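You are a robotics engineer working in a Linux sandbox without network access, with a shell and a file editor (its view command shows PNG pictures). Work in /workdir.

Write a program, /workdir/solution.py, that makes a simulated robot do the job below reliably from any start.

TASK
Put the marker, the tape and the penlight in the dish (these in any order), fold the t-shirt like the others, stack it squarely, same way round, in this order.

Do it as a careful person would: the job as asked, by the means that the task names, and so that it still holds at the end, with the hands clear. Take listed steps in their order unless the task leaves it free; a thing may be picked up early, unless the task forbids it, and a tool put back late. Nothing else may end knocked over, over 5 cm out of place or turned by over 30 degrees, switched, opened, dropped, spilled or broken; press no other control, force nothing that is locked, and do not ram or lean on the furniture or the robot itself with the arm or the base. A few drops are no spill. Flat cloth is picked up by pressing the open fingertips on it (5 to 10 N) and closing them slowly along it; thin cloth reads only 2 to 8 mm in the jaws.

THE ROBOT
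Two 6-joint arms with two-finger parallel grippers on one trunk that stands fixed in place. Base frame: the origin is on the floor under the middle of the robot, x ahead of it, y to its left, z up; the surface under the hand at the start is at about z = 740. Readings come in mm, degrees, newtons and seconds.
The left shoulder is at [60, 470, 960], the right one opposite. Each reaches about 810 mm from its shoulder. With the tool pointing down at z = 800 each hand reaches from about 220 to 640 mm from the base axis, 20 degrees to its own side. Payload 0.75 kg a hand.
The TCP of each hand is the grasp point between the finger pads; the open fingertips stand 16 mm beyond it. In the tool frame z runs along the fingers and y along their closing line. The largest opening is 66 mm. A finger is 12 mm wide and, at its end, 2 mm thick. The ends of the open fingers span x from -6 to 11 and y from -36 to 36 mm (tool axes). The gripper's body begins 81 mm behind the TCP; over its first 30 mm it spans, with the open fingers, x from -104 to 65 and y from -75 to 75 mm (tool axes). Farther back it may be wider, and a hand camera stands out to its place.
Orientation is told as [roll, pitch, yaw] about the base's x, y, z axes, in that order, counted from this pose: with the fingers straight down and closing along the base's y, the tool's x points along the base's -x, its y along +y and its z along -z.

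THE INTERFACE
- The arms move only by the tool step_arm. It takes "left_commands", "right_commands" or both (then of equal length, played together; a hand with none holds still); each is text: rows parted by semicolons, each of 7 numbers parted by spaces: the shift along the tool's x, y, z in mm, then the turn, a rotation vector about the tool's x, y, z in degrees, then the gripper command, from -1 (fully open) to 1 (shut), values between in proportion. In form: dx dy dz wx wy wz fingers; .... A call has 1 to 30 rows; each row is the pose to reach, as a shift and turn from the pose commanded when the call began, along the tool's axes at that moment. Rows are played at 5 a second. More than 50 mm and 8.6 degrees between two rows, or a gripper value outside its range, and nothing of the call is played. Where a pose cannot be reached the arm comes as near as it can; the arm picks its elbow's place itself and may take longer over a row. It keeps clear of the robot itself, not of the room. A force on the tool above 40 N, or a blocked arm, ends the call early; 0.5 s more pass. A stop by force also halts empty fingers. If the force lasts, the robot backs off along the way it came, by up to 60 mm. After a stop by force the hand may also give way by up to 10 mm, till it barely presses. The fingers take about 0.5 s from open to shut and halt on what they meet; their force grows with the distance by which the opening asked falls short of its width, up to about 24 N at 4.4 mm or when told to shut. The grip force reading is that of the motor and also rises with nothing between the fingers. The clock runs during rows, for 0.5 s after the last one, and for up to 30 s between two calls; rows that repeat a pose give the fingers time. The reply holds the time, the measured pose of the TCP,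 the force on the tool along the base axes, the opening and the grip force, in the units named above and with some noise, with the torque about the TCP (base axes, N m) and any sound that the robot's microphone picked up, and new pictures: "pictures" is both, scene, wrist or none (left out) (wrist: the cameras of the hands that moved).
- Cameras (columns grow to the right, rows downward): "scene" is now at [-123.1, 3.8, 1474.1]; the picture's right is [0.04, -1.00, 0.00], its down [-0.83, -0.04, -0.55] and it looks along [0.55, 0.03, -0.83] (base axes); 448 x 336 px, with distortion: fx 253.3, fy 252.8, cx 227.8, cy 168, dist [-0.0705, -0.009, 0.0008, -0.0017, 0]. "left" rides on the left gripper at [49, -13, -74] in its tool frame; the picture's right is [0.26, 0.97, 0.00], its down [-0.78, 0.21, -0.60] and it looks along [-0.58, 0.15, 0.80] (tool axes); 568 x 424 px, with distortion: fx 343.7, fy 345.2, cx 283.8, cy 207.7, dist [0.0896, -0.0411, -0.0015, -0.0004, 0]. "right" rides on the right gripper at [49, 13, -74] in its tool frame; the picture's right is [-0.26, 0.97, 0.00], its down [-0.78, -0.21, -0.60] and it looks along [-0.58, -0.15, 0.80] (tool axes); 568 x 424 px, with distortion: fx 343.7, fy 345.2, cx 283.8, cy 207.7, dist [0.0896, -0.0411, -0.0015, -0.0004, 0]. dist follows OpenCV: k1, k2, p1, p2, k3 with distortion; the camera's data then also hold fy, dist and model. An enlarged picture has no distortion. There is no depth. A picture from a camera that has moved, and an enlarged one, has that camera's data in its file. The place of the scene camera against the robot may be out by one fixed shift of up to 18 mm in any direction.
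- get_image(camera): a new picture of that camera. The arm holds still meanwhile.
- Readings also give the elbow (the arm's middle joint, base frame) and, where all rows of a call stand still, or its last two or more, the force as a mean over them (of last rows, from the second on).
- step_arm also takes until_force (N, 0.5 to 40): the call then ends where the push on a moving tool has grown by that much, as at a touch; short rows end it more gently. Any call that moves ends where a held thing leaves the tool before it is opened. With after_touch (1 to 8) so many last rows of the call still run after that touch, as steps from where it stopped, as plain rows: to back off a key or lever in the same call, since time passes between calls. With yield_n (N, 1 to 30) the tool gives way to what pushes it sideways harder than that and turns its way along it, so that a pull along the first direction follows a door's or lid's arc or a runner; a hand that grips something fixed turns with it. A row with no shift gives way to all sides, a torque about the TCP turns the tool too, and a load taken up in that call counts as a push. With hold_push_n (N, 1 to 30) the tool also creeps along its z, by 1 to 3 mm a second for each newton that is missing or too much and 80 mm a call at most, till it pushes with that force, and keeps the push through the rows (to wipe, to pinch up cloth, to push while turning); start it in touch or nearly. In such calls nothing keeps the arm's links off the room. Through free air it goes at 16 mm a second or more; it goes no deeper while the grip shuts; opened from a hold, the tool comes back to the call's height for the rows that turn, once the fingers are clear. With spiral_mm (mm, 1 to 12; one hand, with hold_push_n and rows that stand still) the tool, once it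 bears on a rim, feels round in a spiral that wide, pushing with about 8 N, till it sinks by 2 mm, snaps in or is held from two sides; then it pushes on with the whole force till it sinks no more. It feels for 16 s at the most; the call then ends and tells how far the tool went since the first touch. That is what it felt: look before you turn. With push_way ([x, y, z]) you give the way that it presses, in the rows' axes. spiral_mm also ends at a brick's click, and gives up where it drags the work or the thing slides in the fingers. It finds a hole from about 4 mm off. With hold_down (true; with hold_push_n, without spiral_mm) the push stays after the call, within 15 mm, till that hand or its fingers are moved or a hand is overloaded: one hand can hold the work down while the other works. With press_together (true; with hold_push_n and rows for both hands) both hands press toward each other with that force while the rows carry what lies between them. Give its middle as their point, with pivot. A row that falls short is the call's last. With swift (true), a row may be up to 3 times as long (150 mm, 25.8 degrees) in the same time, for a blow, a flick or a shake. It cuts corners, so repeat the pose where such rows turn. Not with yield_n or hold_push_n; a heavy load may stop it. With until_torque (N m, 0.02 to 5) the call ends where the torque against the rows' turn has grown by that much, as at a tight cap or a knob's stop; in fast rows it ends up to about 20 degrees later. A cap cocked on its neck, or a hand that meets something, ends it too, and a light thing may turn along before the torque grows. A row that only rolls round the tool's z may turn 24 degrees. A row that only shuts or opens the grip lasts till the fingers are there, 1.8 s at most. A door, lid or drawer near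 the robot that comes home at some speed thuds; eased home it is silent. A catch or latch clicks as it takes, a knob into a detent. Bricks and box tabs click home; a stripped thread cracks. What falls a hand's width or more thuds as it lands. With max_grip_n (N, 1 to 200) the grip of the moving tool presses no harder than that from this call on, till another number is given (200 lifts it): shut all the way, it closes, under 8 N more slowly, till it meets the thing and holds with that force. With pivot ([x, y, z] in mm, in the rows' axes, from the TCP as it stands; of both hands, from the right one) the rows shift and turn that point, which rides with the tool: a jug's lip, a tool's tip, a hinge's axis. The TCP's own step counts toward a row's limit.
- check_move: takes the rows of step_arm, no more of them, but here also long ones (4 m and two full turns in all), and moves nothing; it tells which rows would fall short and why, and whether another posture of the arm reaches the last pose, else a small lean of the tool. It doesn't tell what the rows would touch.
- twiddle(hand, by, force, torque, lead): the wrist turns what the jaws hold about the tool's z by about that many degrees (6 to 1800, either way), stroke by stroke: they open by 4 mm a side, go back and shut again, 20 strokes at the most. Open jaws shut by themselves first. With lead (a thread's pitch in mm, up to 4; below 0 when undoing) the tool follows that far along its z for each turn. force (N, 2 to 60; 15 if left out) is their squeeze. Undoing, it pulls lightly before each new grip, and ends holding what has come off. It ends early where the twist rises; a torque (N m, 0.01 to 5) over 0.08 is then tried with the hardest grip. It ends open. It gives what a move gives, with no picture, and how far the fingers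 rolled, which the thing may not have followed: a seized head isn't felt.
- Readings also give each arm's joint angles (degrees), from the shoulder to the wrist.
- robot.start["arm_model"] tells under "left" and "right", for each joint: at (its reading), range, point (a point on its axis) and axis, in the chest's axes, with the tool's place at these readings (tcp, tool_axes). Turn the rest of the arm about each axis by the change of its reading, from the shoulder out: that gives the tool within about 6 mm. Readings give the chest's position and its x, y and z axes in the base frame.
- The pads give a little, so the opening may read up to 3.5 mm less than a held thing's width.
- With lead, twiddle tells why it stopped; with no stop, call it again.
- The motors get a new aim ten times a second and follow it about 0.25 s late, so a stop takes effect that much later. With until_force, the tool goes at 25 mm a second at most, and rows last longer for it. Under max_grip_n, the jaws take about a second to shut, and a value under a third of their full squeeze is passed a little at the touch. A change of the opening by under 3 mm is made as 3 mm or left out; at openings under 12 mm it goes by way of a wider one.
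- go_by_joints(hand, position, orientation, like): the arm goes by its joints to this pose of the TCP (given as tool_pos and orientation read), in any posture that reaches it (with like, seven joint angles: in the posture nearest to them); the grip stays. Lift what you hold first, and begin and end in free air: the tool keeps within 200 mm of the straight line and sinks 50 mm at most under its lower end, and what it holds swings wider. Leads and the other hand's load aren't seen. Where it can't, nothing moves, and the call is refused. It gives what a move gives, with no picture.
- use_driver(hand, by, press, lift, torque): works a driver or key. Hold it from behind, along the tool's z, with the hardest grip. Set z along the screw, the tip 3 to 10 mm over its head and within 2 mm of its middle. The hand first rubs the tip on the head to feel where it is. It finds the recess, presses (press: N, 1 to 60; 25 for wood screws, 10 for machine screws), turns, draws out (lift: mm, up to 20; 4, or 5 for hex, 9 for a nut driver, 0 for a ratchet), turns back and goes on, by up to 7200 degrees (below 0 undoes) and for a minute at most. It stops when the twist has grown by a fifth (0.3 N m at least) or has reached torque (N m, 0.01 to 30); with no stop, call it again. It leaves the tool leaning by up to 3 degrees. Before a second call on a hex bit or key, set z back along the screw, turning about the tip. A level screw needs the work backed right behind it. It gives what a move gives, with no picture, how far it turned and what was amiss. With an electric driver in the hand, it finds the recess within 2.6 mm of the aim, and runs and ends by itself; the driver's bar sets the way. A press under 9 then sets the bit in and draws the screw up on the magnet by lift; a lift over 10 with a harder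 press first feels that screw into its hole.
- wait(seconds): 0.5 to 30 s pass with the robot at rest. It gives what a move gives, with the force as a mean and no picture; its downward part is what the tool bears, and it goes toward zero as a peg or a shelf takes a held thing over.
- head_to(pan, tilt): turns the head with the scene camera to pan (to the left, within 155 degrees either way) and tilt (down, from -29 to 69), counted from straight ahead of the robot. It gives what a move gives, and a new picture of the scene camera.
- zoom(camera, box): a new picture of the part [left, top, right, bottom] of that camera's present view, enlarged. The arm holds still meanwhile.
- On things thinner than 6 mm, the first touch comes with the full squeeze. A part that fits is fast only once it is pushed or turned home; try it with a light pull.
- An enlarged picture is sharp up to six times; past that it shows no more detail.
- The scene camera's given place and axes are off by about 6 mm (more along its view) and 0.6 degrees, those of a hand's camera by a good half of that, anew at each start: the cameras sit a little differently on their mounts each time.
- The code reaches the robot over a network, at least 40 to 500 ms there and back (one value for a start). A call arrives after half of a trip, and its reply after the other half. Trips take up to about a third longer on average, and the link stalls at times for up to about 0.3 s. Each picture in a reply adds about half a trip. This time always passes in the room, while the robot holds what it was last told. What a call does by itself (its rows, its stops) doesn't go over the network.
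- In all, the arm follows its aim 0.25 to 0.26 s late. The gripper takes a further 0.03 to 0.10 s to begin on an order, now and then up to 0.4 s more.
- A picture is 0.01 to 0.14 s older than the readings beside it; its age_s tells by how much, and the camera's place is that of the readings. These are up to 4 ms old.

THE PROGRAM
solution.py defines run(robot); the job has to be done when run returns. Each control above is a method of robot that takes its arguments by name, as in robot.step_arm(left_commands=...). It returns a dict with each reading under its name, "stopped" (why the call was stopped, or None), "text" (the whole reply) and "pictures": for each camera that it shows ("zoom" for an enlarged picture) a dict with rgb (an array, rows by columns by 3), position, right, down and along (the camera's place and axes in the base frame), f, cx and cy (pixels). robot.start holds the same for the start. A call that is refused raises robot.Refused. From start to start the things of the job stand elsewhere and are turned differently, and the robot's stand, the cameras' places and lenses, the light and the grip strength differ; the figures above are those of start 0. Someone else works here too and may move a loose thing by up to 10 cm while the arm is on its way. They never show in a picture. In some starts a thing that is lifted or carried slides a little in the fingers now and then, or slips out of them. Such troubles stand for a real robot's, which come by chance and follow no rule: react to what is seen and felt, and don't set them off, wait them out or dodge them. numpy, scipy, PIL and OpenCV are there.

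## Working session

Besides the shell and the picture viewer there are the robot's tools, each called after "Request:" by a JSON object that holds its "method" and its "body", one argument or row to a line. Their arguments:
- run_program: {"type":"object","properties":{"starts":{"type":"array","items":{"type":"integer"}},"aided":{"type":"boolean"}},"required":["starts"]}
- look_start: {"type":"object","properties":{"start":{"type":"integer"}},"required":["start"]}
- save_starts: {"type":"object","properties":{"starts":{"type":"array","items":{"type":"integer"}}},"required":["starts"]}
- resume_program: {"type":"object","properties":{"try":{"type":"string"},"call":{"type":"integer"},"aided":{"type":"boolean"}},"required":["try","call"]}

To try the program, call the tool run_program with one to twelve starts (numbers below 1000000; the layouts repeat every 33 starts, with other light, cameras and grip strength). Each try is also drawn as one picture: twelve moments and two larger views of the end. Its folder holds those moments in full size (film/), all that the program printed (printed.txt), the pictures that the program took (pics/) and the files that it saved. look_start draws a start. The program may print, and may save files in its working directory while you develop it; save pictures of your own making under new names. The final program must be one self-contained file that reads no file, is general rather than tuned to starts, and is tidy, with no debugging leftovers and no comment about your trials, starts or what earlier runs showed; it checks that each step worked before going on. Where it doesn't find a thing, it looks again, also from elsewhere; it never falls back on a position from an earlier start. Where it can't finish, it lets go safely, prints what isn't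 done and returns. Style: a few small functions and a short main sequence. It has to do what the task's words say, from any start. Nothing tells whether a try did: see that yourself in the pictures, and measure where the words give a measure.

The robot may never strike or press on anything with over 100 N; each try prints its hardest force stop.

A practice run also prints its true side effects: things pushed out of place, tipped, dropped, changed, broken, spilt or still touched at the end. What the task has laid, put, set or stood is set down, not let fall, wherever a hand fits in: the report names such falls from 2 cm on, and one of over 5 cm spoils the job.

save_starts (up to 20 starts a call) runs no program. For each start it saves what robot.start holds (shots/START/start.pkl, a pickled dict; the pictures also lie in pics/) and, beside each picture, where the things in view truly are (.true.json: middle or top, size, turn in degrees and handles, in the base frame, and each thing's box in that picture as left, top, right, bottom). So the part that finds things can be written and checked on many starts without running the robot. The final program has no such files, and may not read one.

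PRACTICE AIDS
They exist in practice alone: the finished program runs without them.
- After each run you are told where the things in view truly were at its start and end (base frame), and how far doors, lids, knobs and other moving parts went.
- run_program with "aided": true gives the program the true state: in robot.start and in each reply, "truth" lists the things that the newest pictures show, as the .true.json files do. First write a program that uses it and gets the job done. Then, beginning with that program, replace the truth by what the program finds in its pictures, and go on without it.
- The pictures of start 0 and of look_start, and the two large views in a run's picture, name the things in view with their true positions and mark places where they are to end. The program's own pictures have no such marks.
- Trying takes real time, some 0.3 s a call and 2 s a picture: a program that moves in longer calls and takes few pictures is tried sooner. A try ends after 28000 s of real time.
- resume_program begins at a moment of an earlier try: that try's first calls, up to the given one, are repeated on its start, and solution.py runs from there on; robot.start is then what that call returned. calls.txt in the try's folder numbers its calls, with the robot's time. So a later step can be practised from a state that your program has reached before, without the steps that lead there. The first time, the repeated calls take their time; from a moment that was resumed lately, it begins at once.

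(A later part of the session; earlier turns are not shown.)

```bash
cd /workdir/dev && grep -v '# dev$' src/b_items.py
```

```text
# ---------------------------------------------------------------- the dish and the small things

def find(arms, eyes, name, near=None):
    """Finds a thing; if it doesn't show, looks again with the hands out of the way, then with their cameras."""
    thing = spot_thing(eyes.look(at(near, TABLE), 170), name) if near is not None else None
    if not thing:
        arms.park()
        thing = eyes.search(name, near)
    for hand, side in SIDE.items():
        if not thing:
            arms.move({hand: [(at((300, 270 * side), 1050), tool(0, 15, 180), OPEN)]}, hold=2)
            thing = spot_thing(eyes.from_hand(hand), name)
            arms.park([hand])
    if not thing:
        raise Failed('the %s is nowhere to be seen' % name)
    return thing


def dish_axes(dish):
    """The bearing of the dish's length, and unit vectors along it and to its left."""
    yaw = nearest_turn(dish.yaw, 0)
    return yaw, heading(yaw), heading(yaw + 90)


def dish_stays(eyes, dish):
    """Whether the dish, though the hand may hide a part of it, is not seen to have been moved."""
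    picture = eyes.look(at(dish.centre, TABLE), 190)
    _, along, across = dish_axes(dish)
    for outline in coloured(picture, 'dish')[:1]:
        reach = abs((on_plane(picture, outline, TABLE + 15) - dish.centre) @ np.c_[along, across]).max(0)
        return all(reach < np.array(SIZES['dish'][:2]) / 2 + 26)
    return False


def push_dish(arms, eyes, dish, goal):
    """One stroke of the open fingertips against the dish's left wall. Returns whether it was made."""
    (yaw, _, across), (goal_yaw, _, goal_across) = dish_axes(dish), dish_axes(goal)
    contact, slack = (56, -25) if goal.centre[1] > dish.centre[1] else (74, 25)
    start, end = dish.centre + (contact + slack) * across, goal.centre + contact * goal_across
    axes = level('left', at(start, TABLE), yaw + 90)
    arms.move({'left': [(at(start, 850), axes, OPEN), (at(start, 795),)]})
    ready = dish_stays(eyes, dish)
    if ready:
        arms.approach({'left': at(start, TABLE + 14)})
        ready = arms.tip('left')[2] < TABLE + 24 and dish_stays(eyes, dish)
    if ready:
        end = arms.aim['left'][0] + at(end - start, 0)
        arms.move({'left': [(end, turned(axes, goal_yaw - yaw)), (end + at(slack / 2 * goal_across, 0),)]}, 20)
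    arms.shift(['left'], (0, 0, 130))
    return ready


def slide_dish(arms, eyes, dish, way, yaw):
    """Slides the dish to the left or right. Returns it as it stands then, and how far it was slid."""
    slid = np.zeros(2)
    for _ in range(4):
        if abs((way - slid)[1]) < 18:
            break
        goal = Thing(dish.centre + way - slid, yaw)
        pushed = push_dish(arms, eyes, dish, goal)
        before, dish = dish, find(arms, eyes, 'dish', (goal if pushed else dish).centre)
        slid += pushed * (dish.centre - before.centre)
    if abs((way - slid)[1]) > 30:
        raise Failed('the dish could not be slid')
    return dish, slid


@contextmanager
def dish_aside(arms, eyes, least_y):
    """Keeps the dish at least so far to the left, and in the end slides it back."""
    home = find(arms, eyes, 'dish')
    dish, slid = slide_dish(arms, eyes, home, np.array([0, max(least_y - home.centre[1], 0)]), home.yaw)
    try:
        yield dish
    except (Failed, arms.robot.Refused):
        arms.leave_off()
        raise
    finally:
        now = find(arms, eyes, 'dish', dish.centre)
        nudged = np.linalg.norm(now.centre - dish.centre) < 35      # any farther, and someone else has moved it
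        slide_dish(arms, eyes, now, nudged * (dish.centre - now.centre) - slid, home.yaw)
        arms.park()


def holds(arms, hand):
    return arms.width(hand) > 11


def jaw_side(axes):
    """The level direction along the jaws' faces."""
    return heading(bearing(axes[:, 0]))


def jaw_middle(picture, tip, axes):
    """Where a hand's camera, which sits a little off its given place, sees the middle of the open jaws."""
    across = np.arange(-45, 45.1, 0.5)
    rgb = sampled(picture, tip + grid(np.arange(-8, 16, 0.5), across, 0) @ axes.T)
    value = rgb.max(2)
    fingers = patches((value < 0.6 * np.median(value)) & (value < 1.5 * rgb[..., 0] + 3))[:2]
    if len(fingers) < 2:
        return tip
    first, second = sorted((across[finger[:, 0, 0]] for finger in fingers), key=np.mean)
    return tip + np.clip((first.max() + second.min()) / 2, -6, 6) * axes[:, 1]


def off_centre(arms, eyes, hand, name, thing, base):
    """How far the hand's own camera sees the thing to one side of where it was thought to be."""
    picture = eyes.from_hand(hand)
    error = jaw_middle(picture, arms.tip(hand), arms.axes(hand)) - arms.tip(hand)
    axes = Frame(thing.centre + error[:2], thing.yaw)
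    for outline in coloured(picture, name)[:1]:
        d, w = axes.measure(on_plane(picture, outline, base + 0.8 * thing.height))
        w = w[abs(d) < 24]
        if len(w) and abs(np.ptp(w) - (sum(SIZES[name][1:]) - thing.height)) < 9:
            return np.clip((w.min() + w.max()) / 2, -14, 14) * axes.left
    return np.zeros(2)


def cloth_moved(before, after, centre):
    """Whether the creases around a point have changed from one picture to the other."""
    span = np.arange(-130, 130, 2.0)
    views = [sampled(picture, at(centre, 0) + grid(span, span, TABLE + 5)).astype(np.float32) + 1 for picture in (before, after)]
    cloth = np.all([(rgb[..., 0] < 0.78 * rgb[..., 2]) & (rgb[..., 2] > 50) for rgb in views], 0)
    cloth = cv2.erode(cloth.astype(np.uint8), np.ones((15, 15), np.uint8)) > 0
    creases = [(cv2.GaussianBlur(shade, (0, 0), 1.5) - cv2.GaussianBlur(shade, (0, 0), 4))[cloth]
               for shade in (np.log(rgb[..., 2]) for rgb in views)]
    return cloth.sum() > 1000 and np.corrcoef(creases)[0, 1] < 0.7


def hover_over(arms, eyes, hand, name, thing, base, opening):
    """Brings the open hand over a thing and looks at it again. Returns the thing as it lies now, if it shows."""
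    period = 90 if name == 'tape' else 180
    thing = thing._replace(yaw=nearest_turn(thing.yaw, 100, period))
    for _ in range(3):
        axes = level(hand, at(thing.centre, base), thing.yaw)
        arms.move({hand: [(at(thing.centre, base + 125), axes, opening), (at(thing.centre, base + 105),)]})
        seen = spot_thing(eyes.look(at(thing.centre, base), 150), name, base) or spot_thing(eyes.from_hand(hand), name, base)
        if not seen:
            return None
        turn = nearest_turn(seen.yaw - thing.yaw, 0, period)
        moved = np.linalg.norm(seen.centre - thing.centre)
        thing = Thing(seen.centre, thing.yaw + turn, seen.height)
        if moved < 15 and abs(turn) < 8:
            break
    return thing


def straddle(arms, eyes, hand, name, thing, base):
    """Centres the open fingers just over a thing by the hand's own camera. Returns the place."""
    axes = level(hand, at(thing.centre, base), thing.yaw)
    height = base + thing.height + 9 + lowest(axes, arms.aim[hand][2])
    arms.move({hand: [(at(thing.centre, height + 45), axes), (at(thing.centre, height + 6),)]}, 25, 1)
    arms.settle(hand, at(thing.centre, height))
    for _ in range(2):
        aside = off_centre(arms, eyes, hand, name, thing, base)
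        thing = thing._replace(centre=thing.centre + aside)
        arms.settle(hand, at(thing.centre, height))
        if np.linalg.norm(aside) < 4:
            break
    return thing.centre


def pick(arms, eyes, hand, name, thing, base):
    """Takes a thing from above: lower after a miss, higher and elsewhere if cloth came with it. Returns the hold."""
    length, width, height = SIZES[name]
    opening, along, above = min(width + 19, OPEN), 0, 1 + (height - 19) / 2
    for _ in range(4):
        thing = hover_over(arms, eyes, hand, name, thing, base, opening)
        if not thing:
            break
        before, offset = eyes.look(at(thing.centre, base), 150), along * heading(thing.yaw)
        place = straddle(arms, eyes, hand, name, thing._replace(centre=thing.centre + offset), base)
        axes = arms.aim[hand][1]
        goal = at(place, base + above + lowest(axes, opening))
        short = arms.lower(hand, goal)
        if short < 8:
            arms.grip([hand], SHUT)
            lifted = holds(arms, hand) and arms.shift([hand], (0, 0, 50), step=30) and holds(arms, hand)
            snagged = lifted and cloth_moved(before, eyes.look(at(thing.centre, base), 150), thing.centre)
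            if not lifted:
                above = max(above - 3, -3)
            elif snagged:
                arms.approach({hand: goal})
                along, above = math.copysign(0.3 * (length - width), -along), above + 3
            else:
                return Hold(offset @ jaw_side(axes), max(above + short, 2))
            arms.grip([hand], opening)
        arms.shift([hand], (0, 0, 95))
    return None


def carry(arms, hand, hold, place, yaw):
    """Carries the held thing low over the table. Returns whether it arrived."""
    axes = level(hand, at(place, TABLE), yaw)
    way = {hand: [(at(place + hold.along * jaw_side(axes), TABLE + 54 + hold.height), axes)]}
    if not arms.move(way, 35, 1) and holds(arms, hand):
        arms.shift([hand], (0, 0, 30))
        arms.move(way, 35, 1)
    return holds(arms, hand)


def set_down(arms, hand, hold, entry, place, base):
    """Lowers the held thing at `entry`, leads it to `place` and lets go of it there as it touches."""
    axes, width = arms.aim[hand][1], arms.width(hand)
    floor = base + hold.height + lowest(axes, width)
    for point, height in ((entry, 32), (entry, 10), (place, 10)):
        arms.approach({hand: at(point + hold.along * jaw_side(axes), floor + height)})
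    arms.feel({hand: (0, 0, np.clip(floor - arms.tip(hand)[2], -40, -1))}, 12)
    arms.grip([hand], min(width + 13, OPEN))
    arms.shift([hand], (0, 0, 35), step=18)


def bring_to_dish(arms, eyes, name, hold, dish):
    """Sets the thing that the left hand holds in its place in the dish, wherever that stands by then."""
    for _ in range(3):
        dish = spot_thing(eyes.look(at(dish.centre, TABLE), 230), 'dish', tolerance=0.4) or dish
        yaw, along, across = dish_axes(dish)
        entry, place = (dish.centre + a * along + b * across for a, b in SLOTS[name])
        if not carry(arms, 'left', hold, entry, yaw):
            return
        if dish_stays(eyes, dish):
            break
        carry(arms, 'left', hold, dish.centre + (230, 0), yaw)
    set_down(arms, 'left', hold, entry, place, TABLE + 4)


def in_dish(picture, name, dish):
    """Whether a good part of the thing shows within the dish's walls, and none of it outside."""
    _, along, across = dish_axes(dish)
    length, width, height = SIZES[name]
    for outline in coloured(picture, name):
        for top in (0.8 * height, 0.8 * width):
            points = on_plane(picture, outline, TABLE + 4 + top)
            inside = abs((points - dish.centre) @ np.c_[along, across]) < np.array(SIZES['dish'][:2]) / 2 + 4
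            if cv2.contourArea(cv2.convexHull(points)) > 0.3 * length * width and inside.all():
                return True
    return False


def put_in_dish(arms, eyes, name, thing, dish, relay):
    """Only the left hand reaches the dish: the right one passes things by way of the relay spot."""
    base = TABLE
    for _ in range(7):
        hand = 'left' if thing.centre[1] > -115 else 'right'
        near = thing.centre
        hold = pick(arms, eyes, hand, name, thing, base)
        if hold:
            base = TABLE + 5
            if hand == 'left':
                bring_to_dish(arms, eyes, name, hold, dish)
            elif carry(arms, hand, hold, relay.centre, relay.yaw):
                set_down(arms, hand, hold, relay.centre, relay.centre, base)
            near = arms.tip(hand)[:2]
            arms.shift([hand], (0, 0, 85))
        if hand == 'right':
            arms.move({hand: [(at((380, -420), 960), tool(0))]})
        dish = find(arms, eyes, 'dish', dish.centre)
        if in_dish(eyes.look(at(dish.centre, TABLE), 130), name, dish):
            return dish
        thing = find(arms, eyes, name, near)
    raise Failed('the %s could not be put in the dish' % name)


def relay_spot(picture):
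    """The smoothest place that both hands reach, and the bearing of the cloth's folds there."""
    points = grid(np.arange(200, 560, 2.0), np.arange(-180, 180, 2.0), TABLE + 5)
    x, y = points[..., 0], points[..., 1]
    grey = cv2.cvtColor(sampled(picture, points), cv2.COLOR_RGB2GRAY)
    dx, dy = np.gradient(cv2.GaussianBlur(np.log(grey + 5.0), (0, 0), 1.5))
    roughness = cv2.GaussianBlur(np.hypot(dx, dy), (0, 0), 9)
    shared = (x > 285) & (np.hypot(x - 60, abs(y) + 470) < ARM_LENGTH + 10)
    best = np.unravel_index(np.argmin(np.where(shared, roughness, np.inf)), x.shape)
    around = np.hypot(x - x[best] - 30, y - y[best]) < 70
    across = bearing((np.sum((dx * dx - dy * dy)[around]), np.sum(2 * (dx * dy)[around]))) / 2
    return Thing(np.array([x[best] - 5, y[best]]), across + 90)


def fill_dish(arms, eyes, dish):
    things = {name: find(arms, eyes, name) for name in SLOTS}
    relay = relay_spot(eyes.look((380, 0, TABLE), 200))
    for name, thing in things.items():
        dish = put_in_dish(arms, eyes, name, thing, dish, relay)
    arms.park()


def check_dish(arms, eyes):
    dish = find(arms, eyes, 'dish')
    picture = eyes.look(at(dish.centre, TABLE), 130)
    for name in SLOTS:
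        if not in_dish(picture, name, dish):
            raise Failed('the %s does not show in the dish' % name)
```

Request:
{"method": "run_program", "body": {
  "starts": [2112,2113,2116,2119,2122,2125,2128,2131,2134,2137,2140,2143]
}}

```text
start 2112: the program ran to its end; ended at 469 s after 288 calls; force stops 0; side effects: none; picture: runs/038_start2112/film.png
truly, at the start (base frame, mm): marker middle [273.0, -326.0, 751.0], turned -13.0 degrees; dish top [314.0, 303.0, 744.0], turned -106.0 degrees; tape middle [431.0, -345.0, 753.0], turned -73.0 degrees; penlight middle [623.0, 333.0, 749.0], turned 114.0 degrees; work t-shirt middle [490.0, -58.0, 750.0], its own corners (two of the hem, then the upper outer ends) [[252.0, -292.0, 742.0], [181.0, 175.0, 750.0], [569.0, 280.0, 747.0], [679.0, -398.0, 744.0]], the middle of its top edge [723.0, -59.0, 742.0], 73% lying open
truly, at the end (base frame, mm): marker middle [300.0, 266.0, 755.0], turned 167.0 degrees; dish top [309.0, 306.0, 744.0], turned -104.0 degrees; tape middle [362.0, 300.0, 757.0], turned -14.0 degrees; penlight middle [289.0, 348.0, 753.0], turned 169.0 degrees; work t-shirt middle [373.0, -585.0, 792.0], its own corners (two of the hem, then the upper outer ends) [[491.0, -460.0, 801.0], [486.0, -689.0, 791.0], [412.0, -541.0, 784.0], [367.0, -506.0, 780.0]], the middle of its top edge [559.0, -585.0, 781.0], 29% lying open; folded t-shirt middle [382.0, -586.0, 769.0], turned -89.0 degrees; folded t-shirt middle [400.0, -592.0, 749.0], turned -91.0 degrees
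The job is done.

start 2113: the program ran to its end; ended at 370 s after 295 calls; force stops 0; side effects: none; picture: runs/038_start2113/film.png
truly, at the start (base frame, mm): marker middle [333.0, -344.0, 751.0], turned 27.0 degrees; dish top [308.0, 309.0, 744.0], turned -91.0 degrees; tape middle [462.0, -349.0, 753.0], turned -96.0 degrees; penlight middle [543.0, 386.0, 749.0], turned -2.0 degrees; work t-shirt middle [490.0, -58.0, 750.0], its own corners (two of the hem, then the upper outer ends) [[252.0, -292.0, 742.0], [181.0, 175.0, 750.0], [569.0, 280.0, 747.0], [679.0, -398.0, 744.0]], the middle of its top edge [723.0, -59.0, 742.0], 73% lying open; dish middle [308.0, 309.0, 755.0], turned -91.0 degrees
truly, at the end (base frame, mm): marker middle [299.0, 269.0, 755.0], turned -179.0 degrees; dish top [308.0, 309.0, 744.0], turned -89.0 degrees; tape middle [357.0, 319.0, 757.0], turned 0.0 degrees; penlight middle [278.0, 347.0, 753.0], turned 3.0 degrees; work t-shirt middle [374.0, -595.0, 792.0], its own corners (two of the hem, then the upper outer ends) [[485.0, -516.0, 797.0], [473.0, -717.0, 796.0], [415.0, -536.0, 781.0], [377.0, -545.0, 792.0]], the middle of its top edge [565.0, -602.0, 781.0], 28% lying open; folded t-shirt middle [381.0, -585.0, 769.0], turned -89.0 degrees; folded t-shirt middle [399.0, -591.0, 749.0], turned -91.0 degrees
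The job is done.

start 2116: the program ran to its end; ended at 398 s after 291 calls; force stops 0; side effects: none; picture: runs/038_start2116/film.png
truly, at the start (base frame, mm): marker middle [333.0, -336.0, 751.0], turned 21.0 degrees; dish top [358.0, 297.0, 744.0], turned -87.0 degrees; tape middle [522.0, -369.0, 753.0], turned -98.0 degrees; penlight middle [615.0, 398.0, 749.0], turned -59.0 degrees; work t-shirt middle [540.0, -58.0, 750.0], its own corners (two of the hem, then the upper outer ends) [[302.0, -292.0, 742.0], [231.0, 175.0, 750.0], [619.0, 280.0, 747.0], [729.0, -398.0, 744.0]], the middle of its top edge [773.0, -59.0, 742.0], 73% lying open; dish middle [358.0, 297.0, 755.0], turned -87.0 degrees
truly, at the end (base frame, mm): marker middle [348.0, 257.0, 755.0], turned -179.0 degrees; dish top [354.0, 297.0, 744.0], turned -89.0 degrees; tape middle [403.0, 306.0, 757.0], turned 1.0 degrees; penlight middle [322.0, 334.0, 753.0], turned 0.0 degrees; work t-shirt middle [422.0, -596.0, 792.0], its own corners (two of the hem, then the upper outer ends) [[559.0, -483.0, 797.0], [523.0, -700.0, 795.0], [464.0, -540.0, 789.0], [431.0, -549.0, 790.0]], the middle of its top edge [606.0, -606.0, 781.0], 28% lying open; folded t-shirt middle [432.0, -585.0, 769.0], turned -89.0 degrees; folded t-shirt middle [450.0, -591.0, 749.0], turned -91.0 degrees
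The job is done.

start 2119: the program ran to its end; ended at 432 s after 299 calls; force stops 2, the hardest at 54 N; side effects: none; picture: runs/038_start2119/film.png
truly, at the start (base frame, mm): marker middle [269.0, -334.0, 751.0], turned -2.0 degrees; dish top [297.0, 370.0, 744.0], turned -84.0 degrees; tape middle [453.0, -322.0, 753.0], turned -82.0 degrees; penlight middle [487.0, 429.0, 749.0], turned 98.0 degrees; work t-shirt middle [490.0, -8.0, 750.0], its own corners (two of the hem, then the upper outer ends) [[252.0, -242.0, 742.0], [181.0, 225.0, 750.0], [569.0, 330.0, 747.0], [679.0, -348.0, 744.0]], the middle of its top edge [723.0, -9.0, 742.0], 73% lying open; dish middle [297.0, 370.0, 755.0], turned -84.0 degrees
truly, at the end (base frame, mm): marker middle [305.0, 340.0, 755.0], turned -174.0 degrees; dish top [297.0, 374.0, 744.0], turned -84.0 degrees; tape middle [351.0, 388.0, 757.0], turned 2.0 degrees; penlight middle [273.0, 415.0, 753.0], turned -171.0 degrees; work t-shirt middle [367.0, -535.0, 794.0], its own corners (two of the hem, then the upper outer ends) [[487.0, -419.0, 811.0], [475.0, -638.0, 788.0], [405.0, -476.0, 784.0], [366.0, -445.0, 790.0]], the middle of its top edge [553.0, -553.0, 781.0], 28% lying open; folded t-shirt middle [382.0, -535.0, 769.0], turned -89.0 degrees; folded t-shirt middle [400.0, -542.0, 749.0], turned -91.0 degrees; dish middle [297.0, 374.0, 755.0], turned -84.0 degrees
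The job is done.

start 2122: the program ran to its end; ended at 440 s after 278 calls; force stops 0; side effects: none; picture: runs/038_start2122/film.png
truly, at the start (base frame, mm): marker middle [321.0, -360.0, 751.0], turned -7.0 degrees; dish top [308.0, 309.0, 744.0], turned -90.0 degrees; tape middle [455.0, -359.0, 753.0], turned -78.0 degrees; penlight middle [507.0, 360.0, 749.0], turned 9.0 degrees; work t-shirt middle [490.0, -58.0, 750.0], its own corners (two of the hem, then the upper outer ends) [[252.0, -292.0, 742.0], [181.0, 175.0, 750.0], [569.0, 280.0, 747.0], [679.0, -398.0, 744.0]], the middle of its top edge [723.0, -59.0, 742.0], 73% lying open; dish middle [308.0, 309.0, 755.0], turned -90.0 degrees
truly, at the end (base frame, mm): marker middle [299.0, 266.0, 755.0], turned 177.0 degrees; dish top [304.0, 308.0, 744.0], turned -92.0 degrees; tape middle [355.0, 308.0, 757.0], turned -4.0 degrees; penlight middle [274.0, 346.0, 753.0], turned -3.0 degrees; work t-shirt middle [377.0, -586.0, 792.0], its own corners (two of the hem, then the upper outer ends) [[490.0, -469.0, 795.0], [476.0, -699.0, 788.0], [407.0, -543.0, 789.0], [371.0, -533.0, 781.0]], the middle of its top edge [566.0, -594.0, 781.0], 29% lying open; folded t-shirt middle [381.0, -584.0, 769.0], turned -88.0 degrees; folded t-shirt middle [399.0, -591.0, 749.0], turned -91.0 degrees
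The job is done.

start 2125: the program ran to its end; ended at 427 s after 323 calls; force stops 0; side effects: none; picture: runs/038_start2125/film.png
truly, at the start (base frame, mm): marker middle [394.0, -311.0, 751.0], turned -31.0 degrees; dish top [349.0, 380.0, 744.0], turned -87.0 degrees; tape middle [529.0, -296.0, 753.0], turned -92.0 degrees; penlight middle [579.0, 400.0, 749.0], turned 112.0 degrees; work t-shirt middle [540.0, -8.0, 750.0], its own corners (two of the hem, then the upper outer ends) [[302.0, -242.0, 742.0], [231.0, 225.0, 750.0], [619.0, 330.0, 747.0], [729.0, -348.0, 744.0]], the middle of its top edge [773.0, -9.0, 742.0], 73% lying open; folded t-shirt middle [432.0, -536.0, 769.0], turned -89.0 degrees; folded t-shirt middle [450.0, -543.0, 749.0], turned -91.0 degrees; dish middle [349.0, 380.0, 755.0], turned -87.0 degrees
truly, at the end (base frame, mm): marker middle [350.0, 349.0, 755.0], turned -170.0 degrees; dish top [349.0, 388.0, 744.0], turned -85.0 degrees; tape middle [401.0, 404.0, 757.0], turned 5.0 degrees; penlight middle [324.0, 429.0, 753.0], turned -169.0 degrees; work t-shirt middle [420.0, -539.0, 792.0], its own corners (two of the hem, then the upper outer ends) [[539.0, -425.0, 796.0], [532.0, -648.0, 786.0], [451.0, -478.0, 784.0], [417.0, -482.0, 786.0]], the middle of its top edge [606.0, -537.0, 781.0], 28% lying open; folded t-shirt middle [432.0, -536.0, 769.0], turned -88.0 degrees; folded t-shirt middle [450.0, -541.0, 749.0], turned -91.0 degrees; dish middle [349.0, 388.0, 755.0], turned -85.0 degrees
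The job is done.

start 2128: the program ran to its end; ended at 459 s after 304 calls; force stops 1, the hardest at 40 N; side effects: none; picture: runs/038_start2128/film.png
truly, at the start (base frame, mm): marker middle [287.0, -315.0, 751.0], turned 5.0 degrees; dish top [302.0, 384.0, 744.0], turned -99.0 degrees; tape middle [490.0, -287.0, 753.0], turned -74.0 degrees; penlight middle [468.0, 417.0, 749.0], turned -98.0 degrees; work t-shirt middle [490.0, -8.0, 750.0], its own corners (two of the hem, then the upper outer ends) [[252.0, -242.0, 742.0], [181.0, 225.0, 750.0], [569.0, 330.0, 747.0], [679.0, -348.0, 744.0]], the middle of its top edge [723.0, -9.0, 742.0], 73% lying open; dish middle [302.0, 384.0, 755.0], turned -99.0 degrees
truly, at the end (base frame, mm): marker middle [295.0, 347.0, 755.0], turned 171.0 degrees; dish top [301.0, 384.0, 744.0], turned -99.0 degrees; tape middle [355.0, 384.0, 757.0], turned -9.0 degrees; penlight middle [278.0, 424.0, 753.0], turned 171.0 degrees; work t-shirt middle [376.0, -539.0, 792.0], its own corners (two of the hem, then the upper outer ends) [[497.0, -427.0, 796.0], [487.0, -655.0, 789.0], [412.0, -482.0, 786.0], [381.0, -483.0, 787.0]], the middle of its top edge [565.0, -538.0, 781.0], 29% lying open; folded t-shirt middle [382.0, -535.0, 769.0], turned -89.0 degrees; folded t-shirt middle [400.0, -541.0, 749.0], turned -91.0 degrees; dish middle [301.0, 384.0, 755.0], turned -99.0 degrees
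The job is done.

start 2131: the program ran to its end; ended at 493 s after 339 calls; force stops 1, the hardest at 47 N; side effects: none; picture: runs/038_start2131/film.png
truly, at the start (base frame, mm): marker middle [424.0, -338.0, 751.0], turned 23.0 degrees; dish top [347.0, 307.0, 744.0], turned -87.0 degrees; tape middle [532.0, -342.0, 753.0], turned -86.0 degrees; penlight middle [519.0, 437.0, 749.0], turned 56.0 degrees; work t-shirt middle [540.0, -58.0, 750.0], its own corners (two of the hem, then the upper outer ends) [[302.0, -292.0, 742.0], [231.0, 175.0, 750.0], [619.0, 280.0, 747.0], [729.0, -398.0, 744.0]], the middle of its top edge [773.0, -59.0, 742.0], 73% lying open; dish middle [347.0, 307.0, 755.0], turned -87.0 degrees
truly, at the end (base frame, mm): marker middle [344.0, 262.0, 753.0], turned -180.0 degrees; dish top [346.0, 306.0, 744.0], turned -89.0 degrees; tape middle [397.0, 315.0, 757.0], turned 0.0 degrees; penlight middle [314.0, 342.0, 753.0], turned 3.0 degrees; work t-shirt middle [418.0, -582.0, 791.0], its own corners (two of the hem, then the upper outer ends) [[543.0, -463.0, 801.0], [517.0, -702.0, 791.0], [460.0, -556.0, 789.0], [410.0, -494.0, 780.0]], the middle of its top edge [608.0, -584.0, 781.0], 30% lying open; folded t-shirt middle [435.0, -586.0, 769.0], turned -88.0 degrees; folded t-shirt middle [453.0, -592.0, 749.0], turned -91.0 degrees
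The job is done.

start 2134: the program ran to its end; ended at 404 s after 276 calls; force stops 0; side effects: none; picture: runs/038_start2134/film.png
truly, at the start (base frame, mm): marker middle [380.0, -272.0, 751.0], turned 8.0 degrees; dish top [349.0, 351.0, 744.0], turned -102.0 degrees; tape middle [529.0, -307.0, 753.0], turned -95.0 degrees; penlight middle [512.0, 366.0, 749.0], turned -100.0 degrees; work t-shirt middle [540.0, -8.0, 750.0], its own corners (two of the hem, then the upper outer ends) [[302.0, -242.0, 742.0], [231.0, 225.0, 750.0], [619.0, 330.0, 747.0], [729.0, -348.0, 744.0]], the middle of its top edge [773.0, -9.0, 742.0], 73% lying open; dish middle [349.0, 351.0, 755.0], turned -102.0 degrees
truly, at the end (base frame, mm): marker middle [324.0, 312.0, 755.0], turned 165.0 degrees; dish top [342.0, 351.0, 744.0], turned -103.0 degrees; tape middle [394.0, 347.0, 757.0], turned -14.0 degrees; penlight middle [320.0, 396.0, 753.0], turned -15.0 degrees; work t-shirt middle [428.0, -534.0, 793.0], its own corners (two of the hem, then the upper outer ends) [[538.0, -430.0, 795.0], [540.0, -654.0, 788.0], [437.0, -503.0, 784.0], [428.0, -483.0, 790.0]], the middle of its top edge [615.0, -538.0, 781.0], 28% lying open; folded t-shirt middle [432.0, -536.0, 769.0], turned -89.0 degrees; folded t-shirt middle [449.0, -542.0, 749.0], turned -91.0 degrees
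The job is done.

start 2137: the program ran to its end; ended at 362 s after 297 calls; force stops 0; side effects: none; picture: runs/038_start2137/film.png
truly, at the start (base frame, mm): marker middle [290.0, -348.0, 751.0], turned -24.0 degrees; dish top [303.0, 329.0, 744.0], turned -79.0 degrees; tape middle [474.0, -357.0, 753.0], turned -89.0 degrees; penlight middle [563.0, 376.0, 749.0], turned 133.0 degrees; work t-shirt middle [490.0, -58.0, 750.0], its own corners (two of the hem, then the upper outer ends) [[252.0, -292.0, 742.0], [181.0, 175.0, 750.0], [569.0, 280.0, 747.0], [679.0, -398.0, 744.0]], the middle of its top edge [723.0, -59.0, 742.0], 73% lying open; dish middle [303.0, 329.0, 755.0], turned -79.0 degrees
truly, at the end (base frame, mm): marker middle [319.0, 291.0, 755.0], turned -169.0 degrees; dish top [311.0, 331.0, 744.0], turned -79.0 degrees; tape middle [363.0, 348.0, 757.0], turned 7.0 degrees; penlight middle [272.0, 361.0, 753.0], turned -169.0 degrees; work t-shirt middle [379.0, -587.0, 792.0], its own corners (two of the hem, then the upper outer ends) [[491.0, -467.0, 804.0], [490.0, -682.0, 790.0], [428.0, -550.0, 792.0], [376.0, -505.0, 780.0]], the middle of its top edge [568.0, -581.0, 781.0], 30% lying open; folded t-shirt middle [382.0, -585.0, 769.0], turned -89.0 degrees; folded t-shirt middle [400.0, -592.0, 749.0], turned -91.0 degrees
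The job is done.

start 2140: the program ran to its end; ended at 418 s after 306 calls; force stops 0; side effects: none; picture: runs/038_start2140/film.png
truly, at the start (base frame, mm): marker middle [353.0, -338.0, 751.0], turned -4.0 degrees; dish top [384.0, 344.0, 744.0], turned -91.0 degrees; tape middle [480.0, -342.0, 753.0], turned -43.0 degrees; penlight middle [647.0, 404.0, 749.0], turned 83.0 degrees; work t-shirt middle [540.0, -58.0, 750.0], its own corners (two of the hem, then the upper outer ends) [[302.0, -292.0, 742.0], [231.0, 175.0, 750.0], [619.0, 280.0, 747.0], [729.0, -398.0, 744.0]], the middle of its top edge [773.0, -59.0, 742.0], 73% lying open; dish middle [384.0, 344.0, 755.0], turned -91.0 degrees
truly, at the end (base frame, mm): marker middle [364.0, 303.0, 755.0], turned 172.0 degrees; dish top [372.0, 343.0, 744.0], turned -95.0 degrees; tape middle [418.0, 345.0, 757.0], turned 173.0 degrees; penlight middle [344.0, 387.0, 753.0], turned 2.0 degrees; work t-shirt middle [418.0, -587.0, 792.0], its own corners (two of the hem, then the upper outer ends) [[524.0, -465.0, 801.0], [533.0, -694.0, 789.0], [455.0, -562.0, 792.0], [422.0, -543.0, 784.0]], the middle of its top edge [604.0, -584.0, 781.0], 30% lying open; folded t-shirt middle [432.0, -585.0, 769.0], turned -89.0 degrees; folded t-shirt middle [450.0, -591.0, 749.0], turned -92.0 degrees
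The job is done.

start 2143: the program ran to its end; ended at 345 s after 284 calls; force stops 0; side effects: none; picture: runs/038_start2143/film.png
truly, at the start (base frame, mm): marker middle [343.0, -342.0, 751.0], turned -14.0 degrees; dish top [316.0, 268.0, 744.0], turned -87.0 degrees; tape middle [471.0, -341.0, 753.0], turned -57.0 degrees; penlight middle [506.0, 422.0, 749.0], turned 139.0 degrees; work t-shirt middle [490.0, -58.0, 750.0], its own corners (two of the hem, then the upper outer ends) [[252.0, -292.0, 742.0], [181.0, 175.0, 750.0], [569.0, 280.0, 747.0], [679.0, -398.0, 744.0]], the middle of its top edge [723.0, -59.0, 742.0], 73% lying open; dish middle [316.0, 268.0, 755.0], turned -87.0 degrees; folded t-shirt middle [382.0, -586.0, 769.0], turned -89.0 degrees; folded t-shirt middle [400.0, -593.0, 749.0], turned -91.0 degrees
truly, at the end (base frame, mm): marker middle [304.0, 229.0, 755.0], turned 175.0 degrees; dish top [311.0, 269.0, 744.0], turned -92.0 degrees; tape middle [358.0, 276.0, 757.0], turned 175.0 degrees; penlight middle [284.0, 317.0, 753.0], turned -177.0 degrees; work t-shirt middle [375.0, -587.0, 793.0], its own corners (two of the hem, then the upper outer ends) [[497.0, -488.0, 803.0], [494.0, -689.0, 789.0], [395.0, -532.0, 780.0], [369.0, -525.0, 785.0]], the middle of its top edge [562.0, -601.0, 781.0], 28% lying open; folded t-shirt middle [382.0, -586.0, 769.0], turned -88.0 degrees; folded t-shirt middle [400.0, -592.0, 749.0], turned -91.0 degrees
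The job is done.
```

```bash
cd /workdir/dev && python3 wv.py 038 2112,2113,2116,2119,2122,2125,2128,2131,2134,2137,2140,2143 -1 4 400
```

```text
2112 r1/2  R [-1,-3,-3,-4,-2] [10,-10] L [-16,-9,-5,2,2] [-4,-8]
2113 r1/2  R [-4,-4,-4,-2,5] [-1,-6] L [9,10,12,11,8] [1,-12]
2116 r1/2  R [-8,-10,-13,-10,-2] [-2,-2] L [2,2,8,1,-3] [4,-9]
2119 r1/2  R [3,0,-4,-4,7] [-1,1] L [0,3,4,0,-1] [-3,-6]
2122 r1/2  R [-1,-5,-6,0,10] [5,-9] L [-8,-3,-7,-6,-11] [9,-7]
2125 r1/2  R [7,0,-4,-6,-3] [2,-7] L [-2,-2,1,2,-1] [-3,-9]
2128 r1/2  R [2,1,-3,-5,-3] [4,-9] L [1,1,-6,-1,-6] [3,-8]
2131 r3/4  R [-5,-6,-8,-4,-2] [-5,-3] L [-2,-6,-9,-12,-13] [-1,-13]
2134 r1/2  R [0,0,-1,8,11] [5,-11] L [-2,2,-6,-6,-6] [10,-8]
2137 r1/2  R [-3,-9,-2,-7,-3] [8,-16] L [-6,-8,-6,-7,-7] [5,-11]
2140 r1/2  R [-3,-4,-4,-5,0] [-2,-7] L [-9,-5,-7,-6,-7] [-7,-6]
2143 r1/2  R [3,-1,-2,4,9] [1,-6] L [9,6,-5,-5,-4] [8,-11]
```

View /workdir/dev/out/b.png

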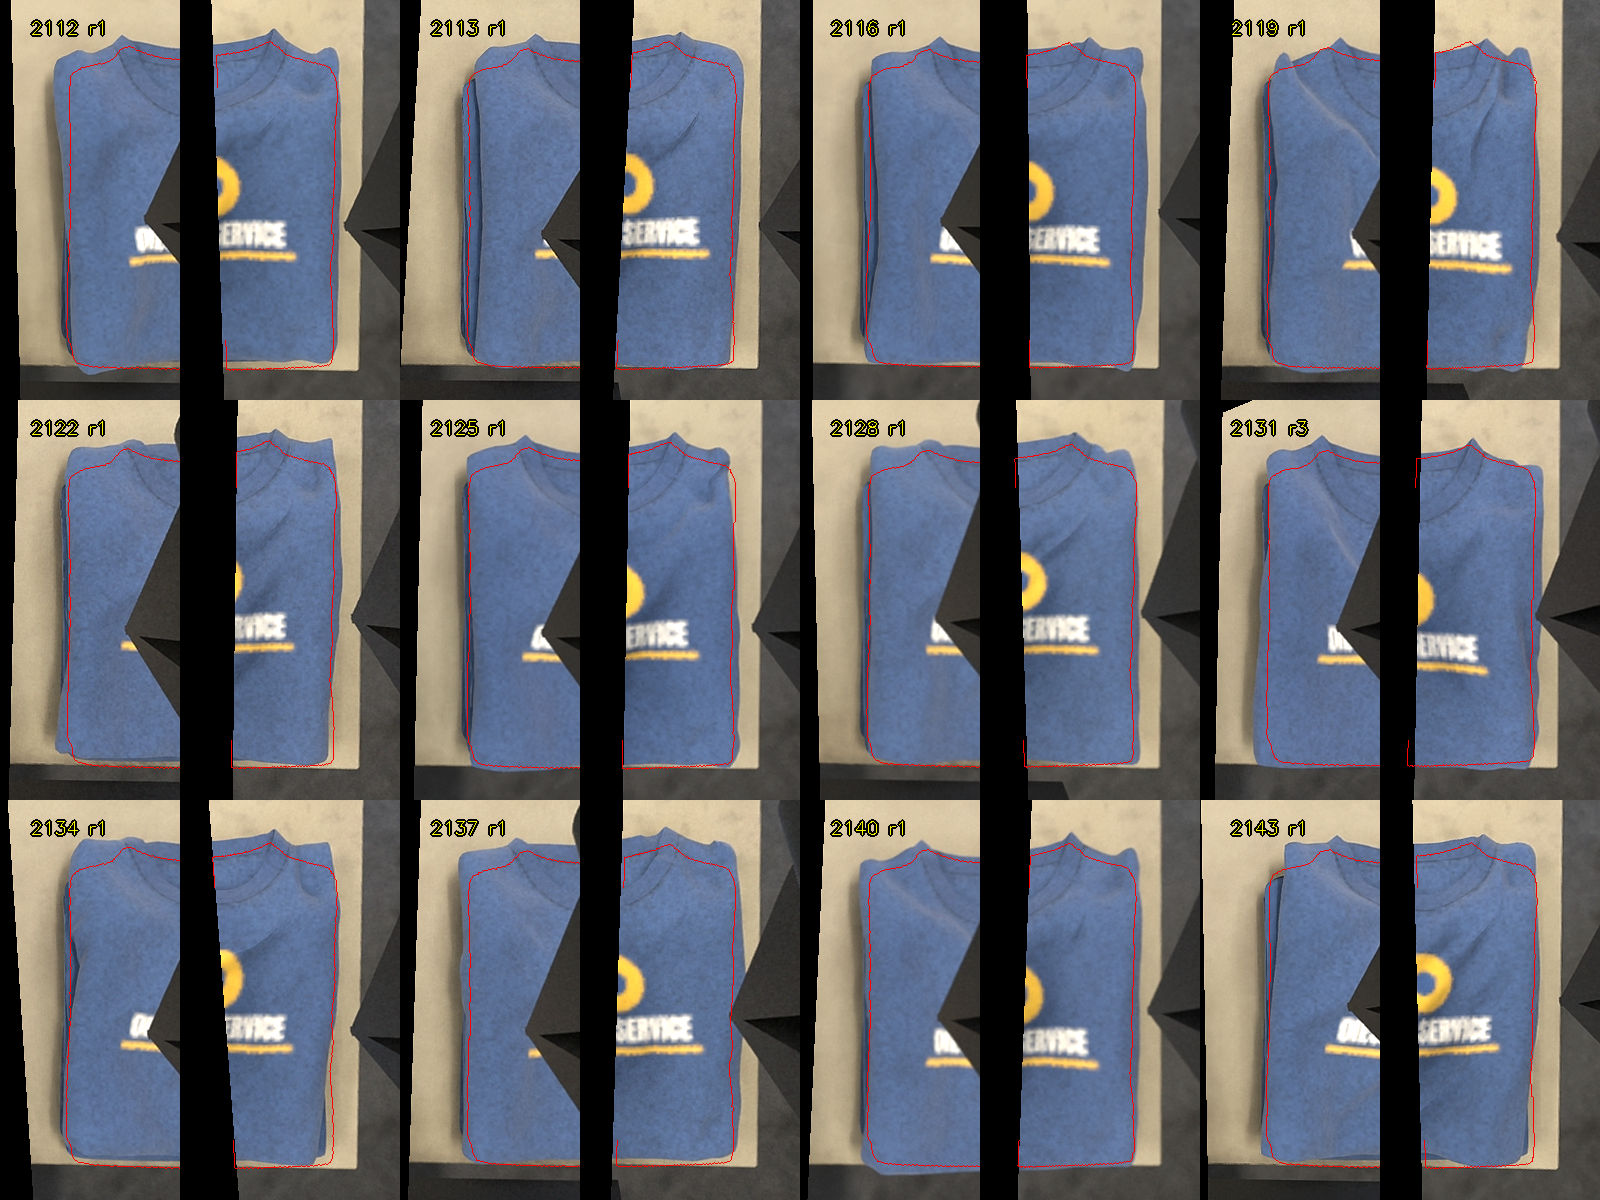

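```bash
cd /workdir/runs && for s in 2119 2128 2131; do echo == $s; grep -n -i -E "stopped|passed its limit" 038_start$s/calls.txt | cut -c1-260; done; head -5 038_start2119/calls.txt | cut -c1-250; ls 038_start2119/film; grep -l -i -E "thud|fell|left the tool|leaves" 038_start*/calls.txt
```

```text
== 2119
== 2128
== 2131
1 1.4 s head_to
2 4.9 s step_arm
3 5.2 s zoom
4 5.6 s zoom
5 8.4 s step_arm
00_0s.png
01_21s.png
02_43s.png
03_69s.png
04_93s.png
05_117s.png
06_142s.png
07_180s.png
08_227s.png
09_284s.png
10_354s.png
11_432s.png
```

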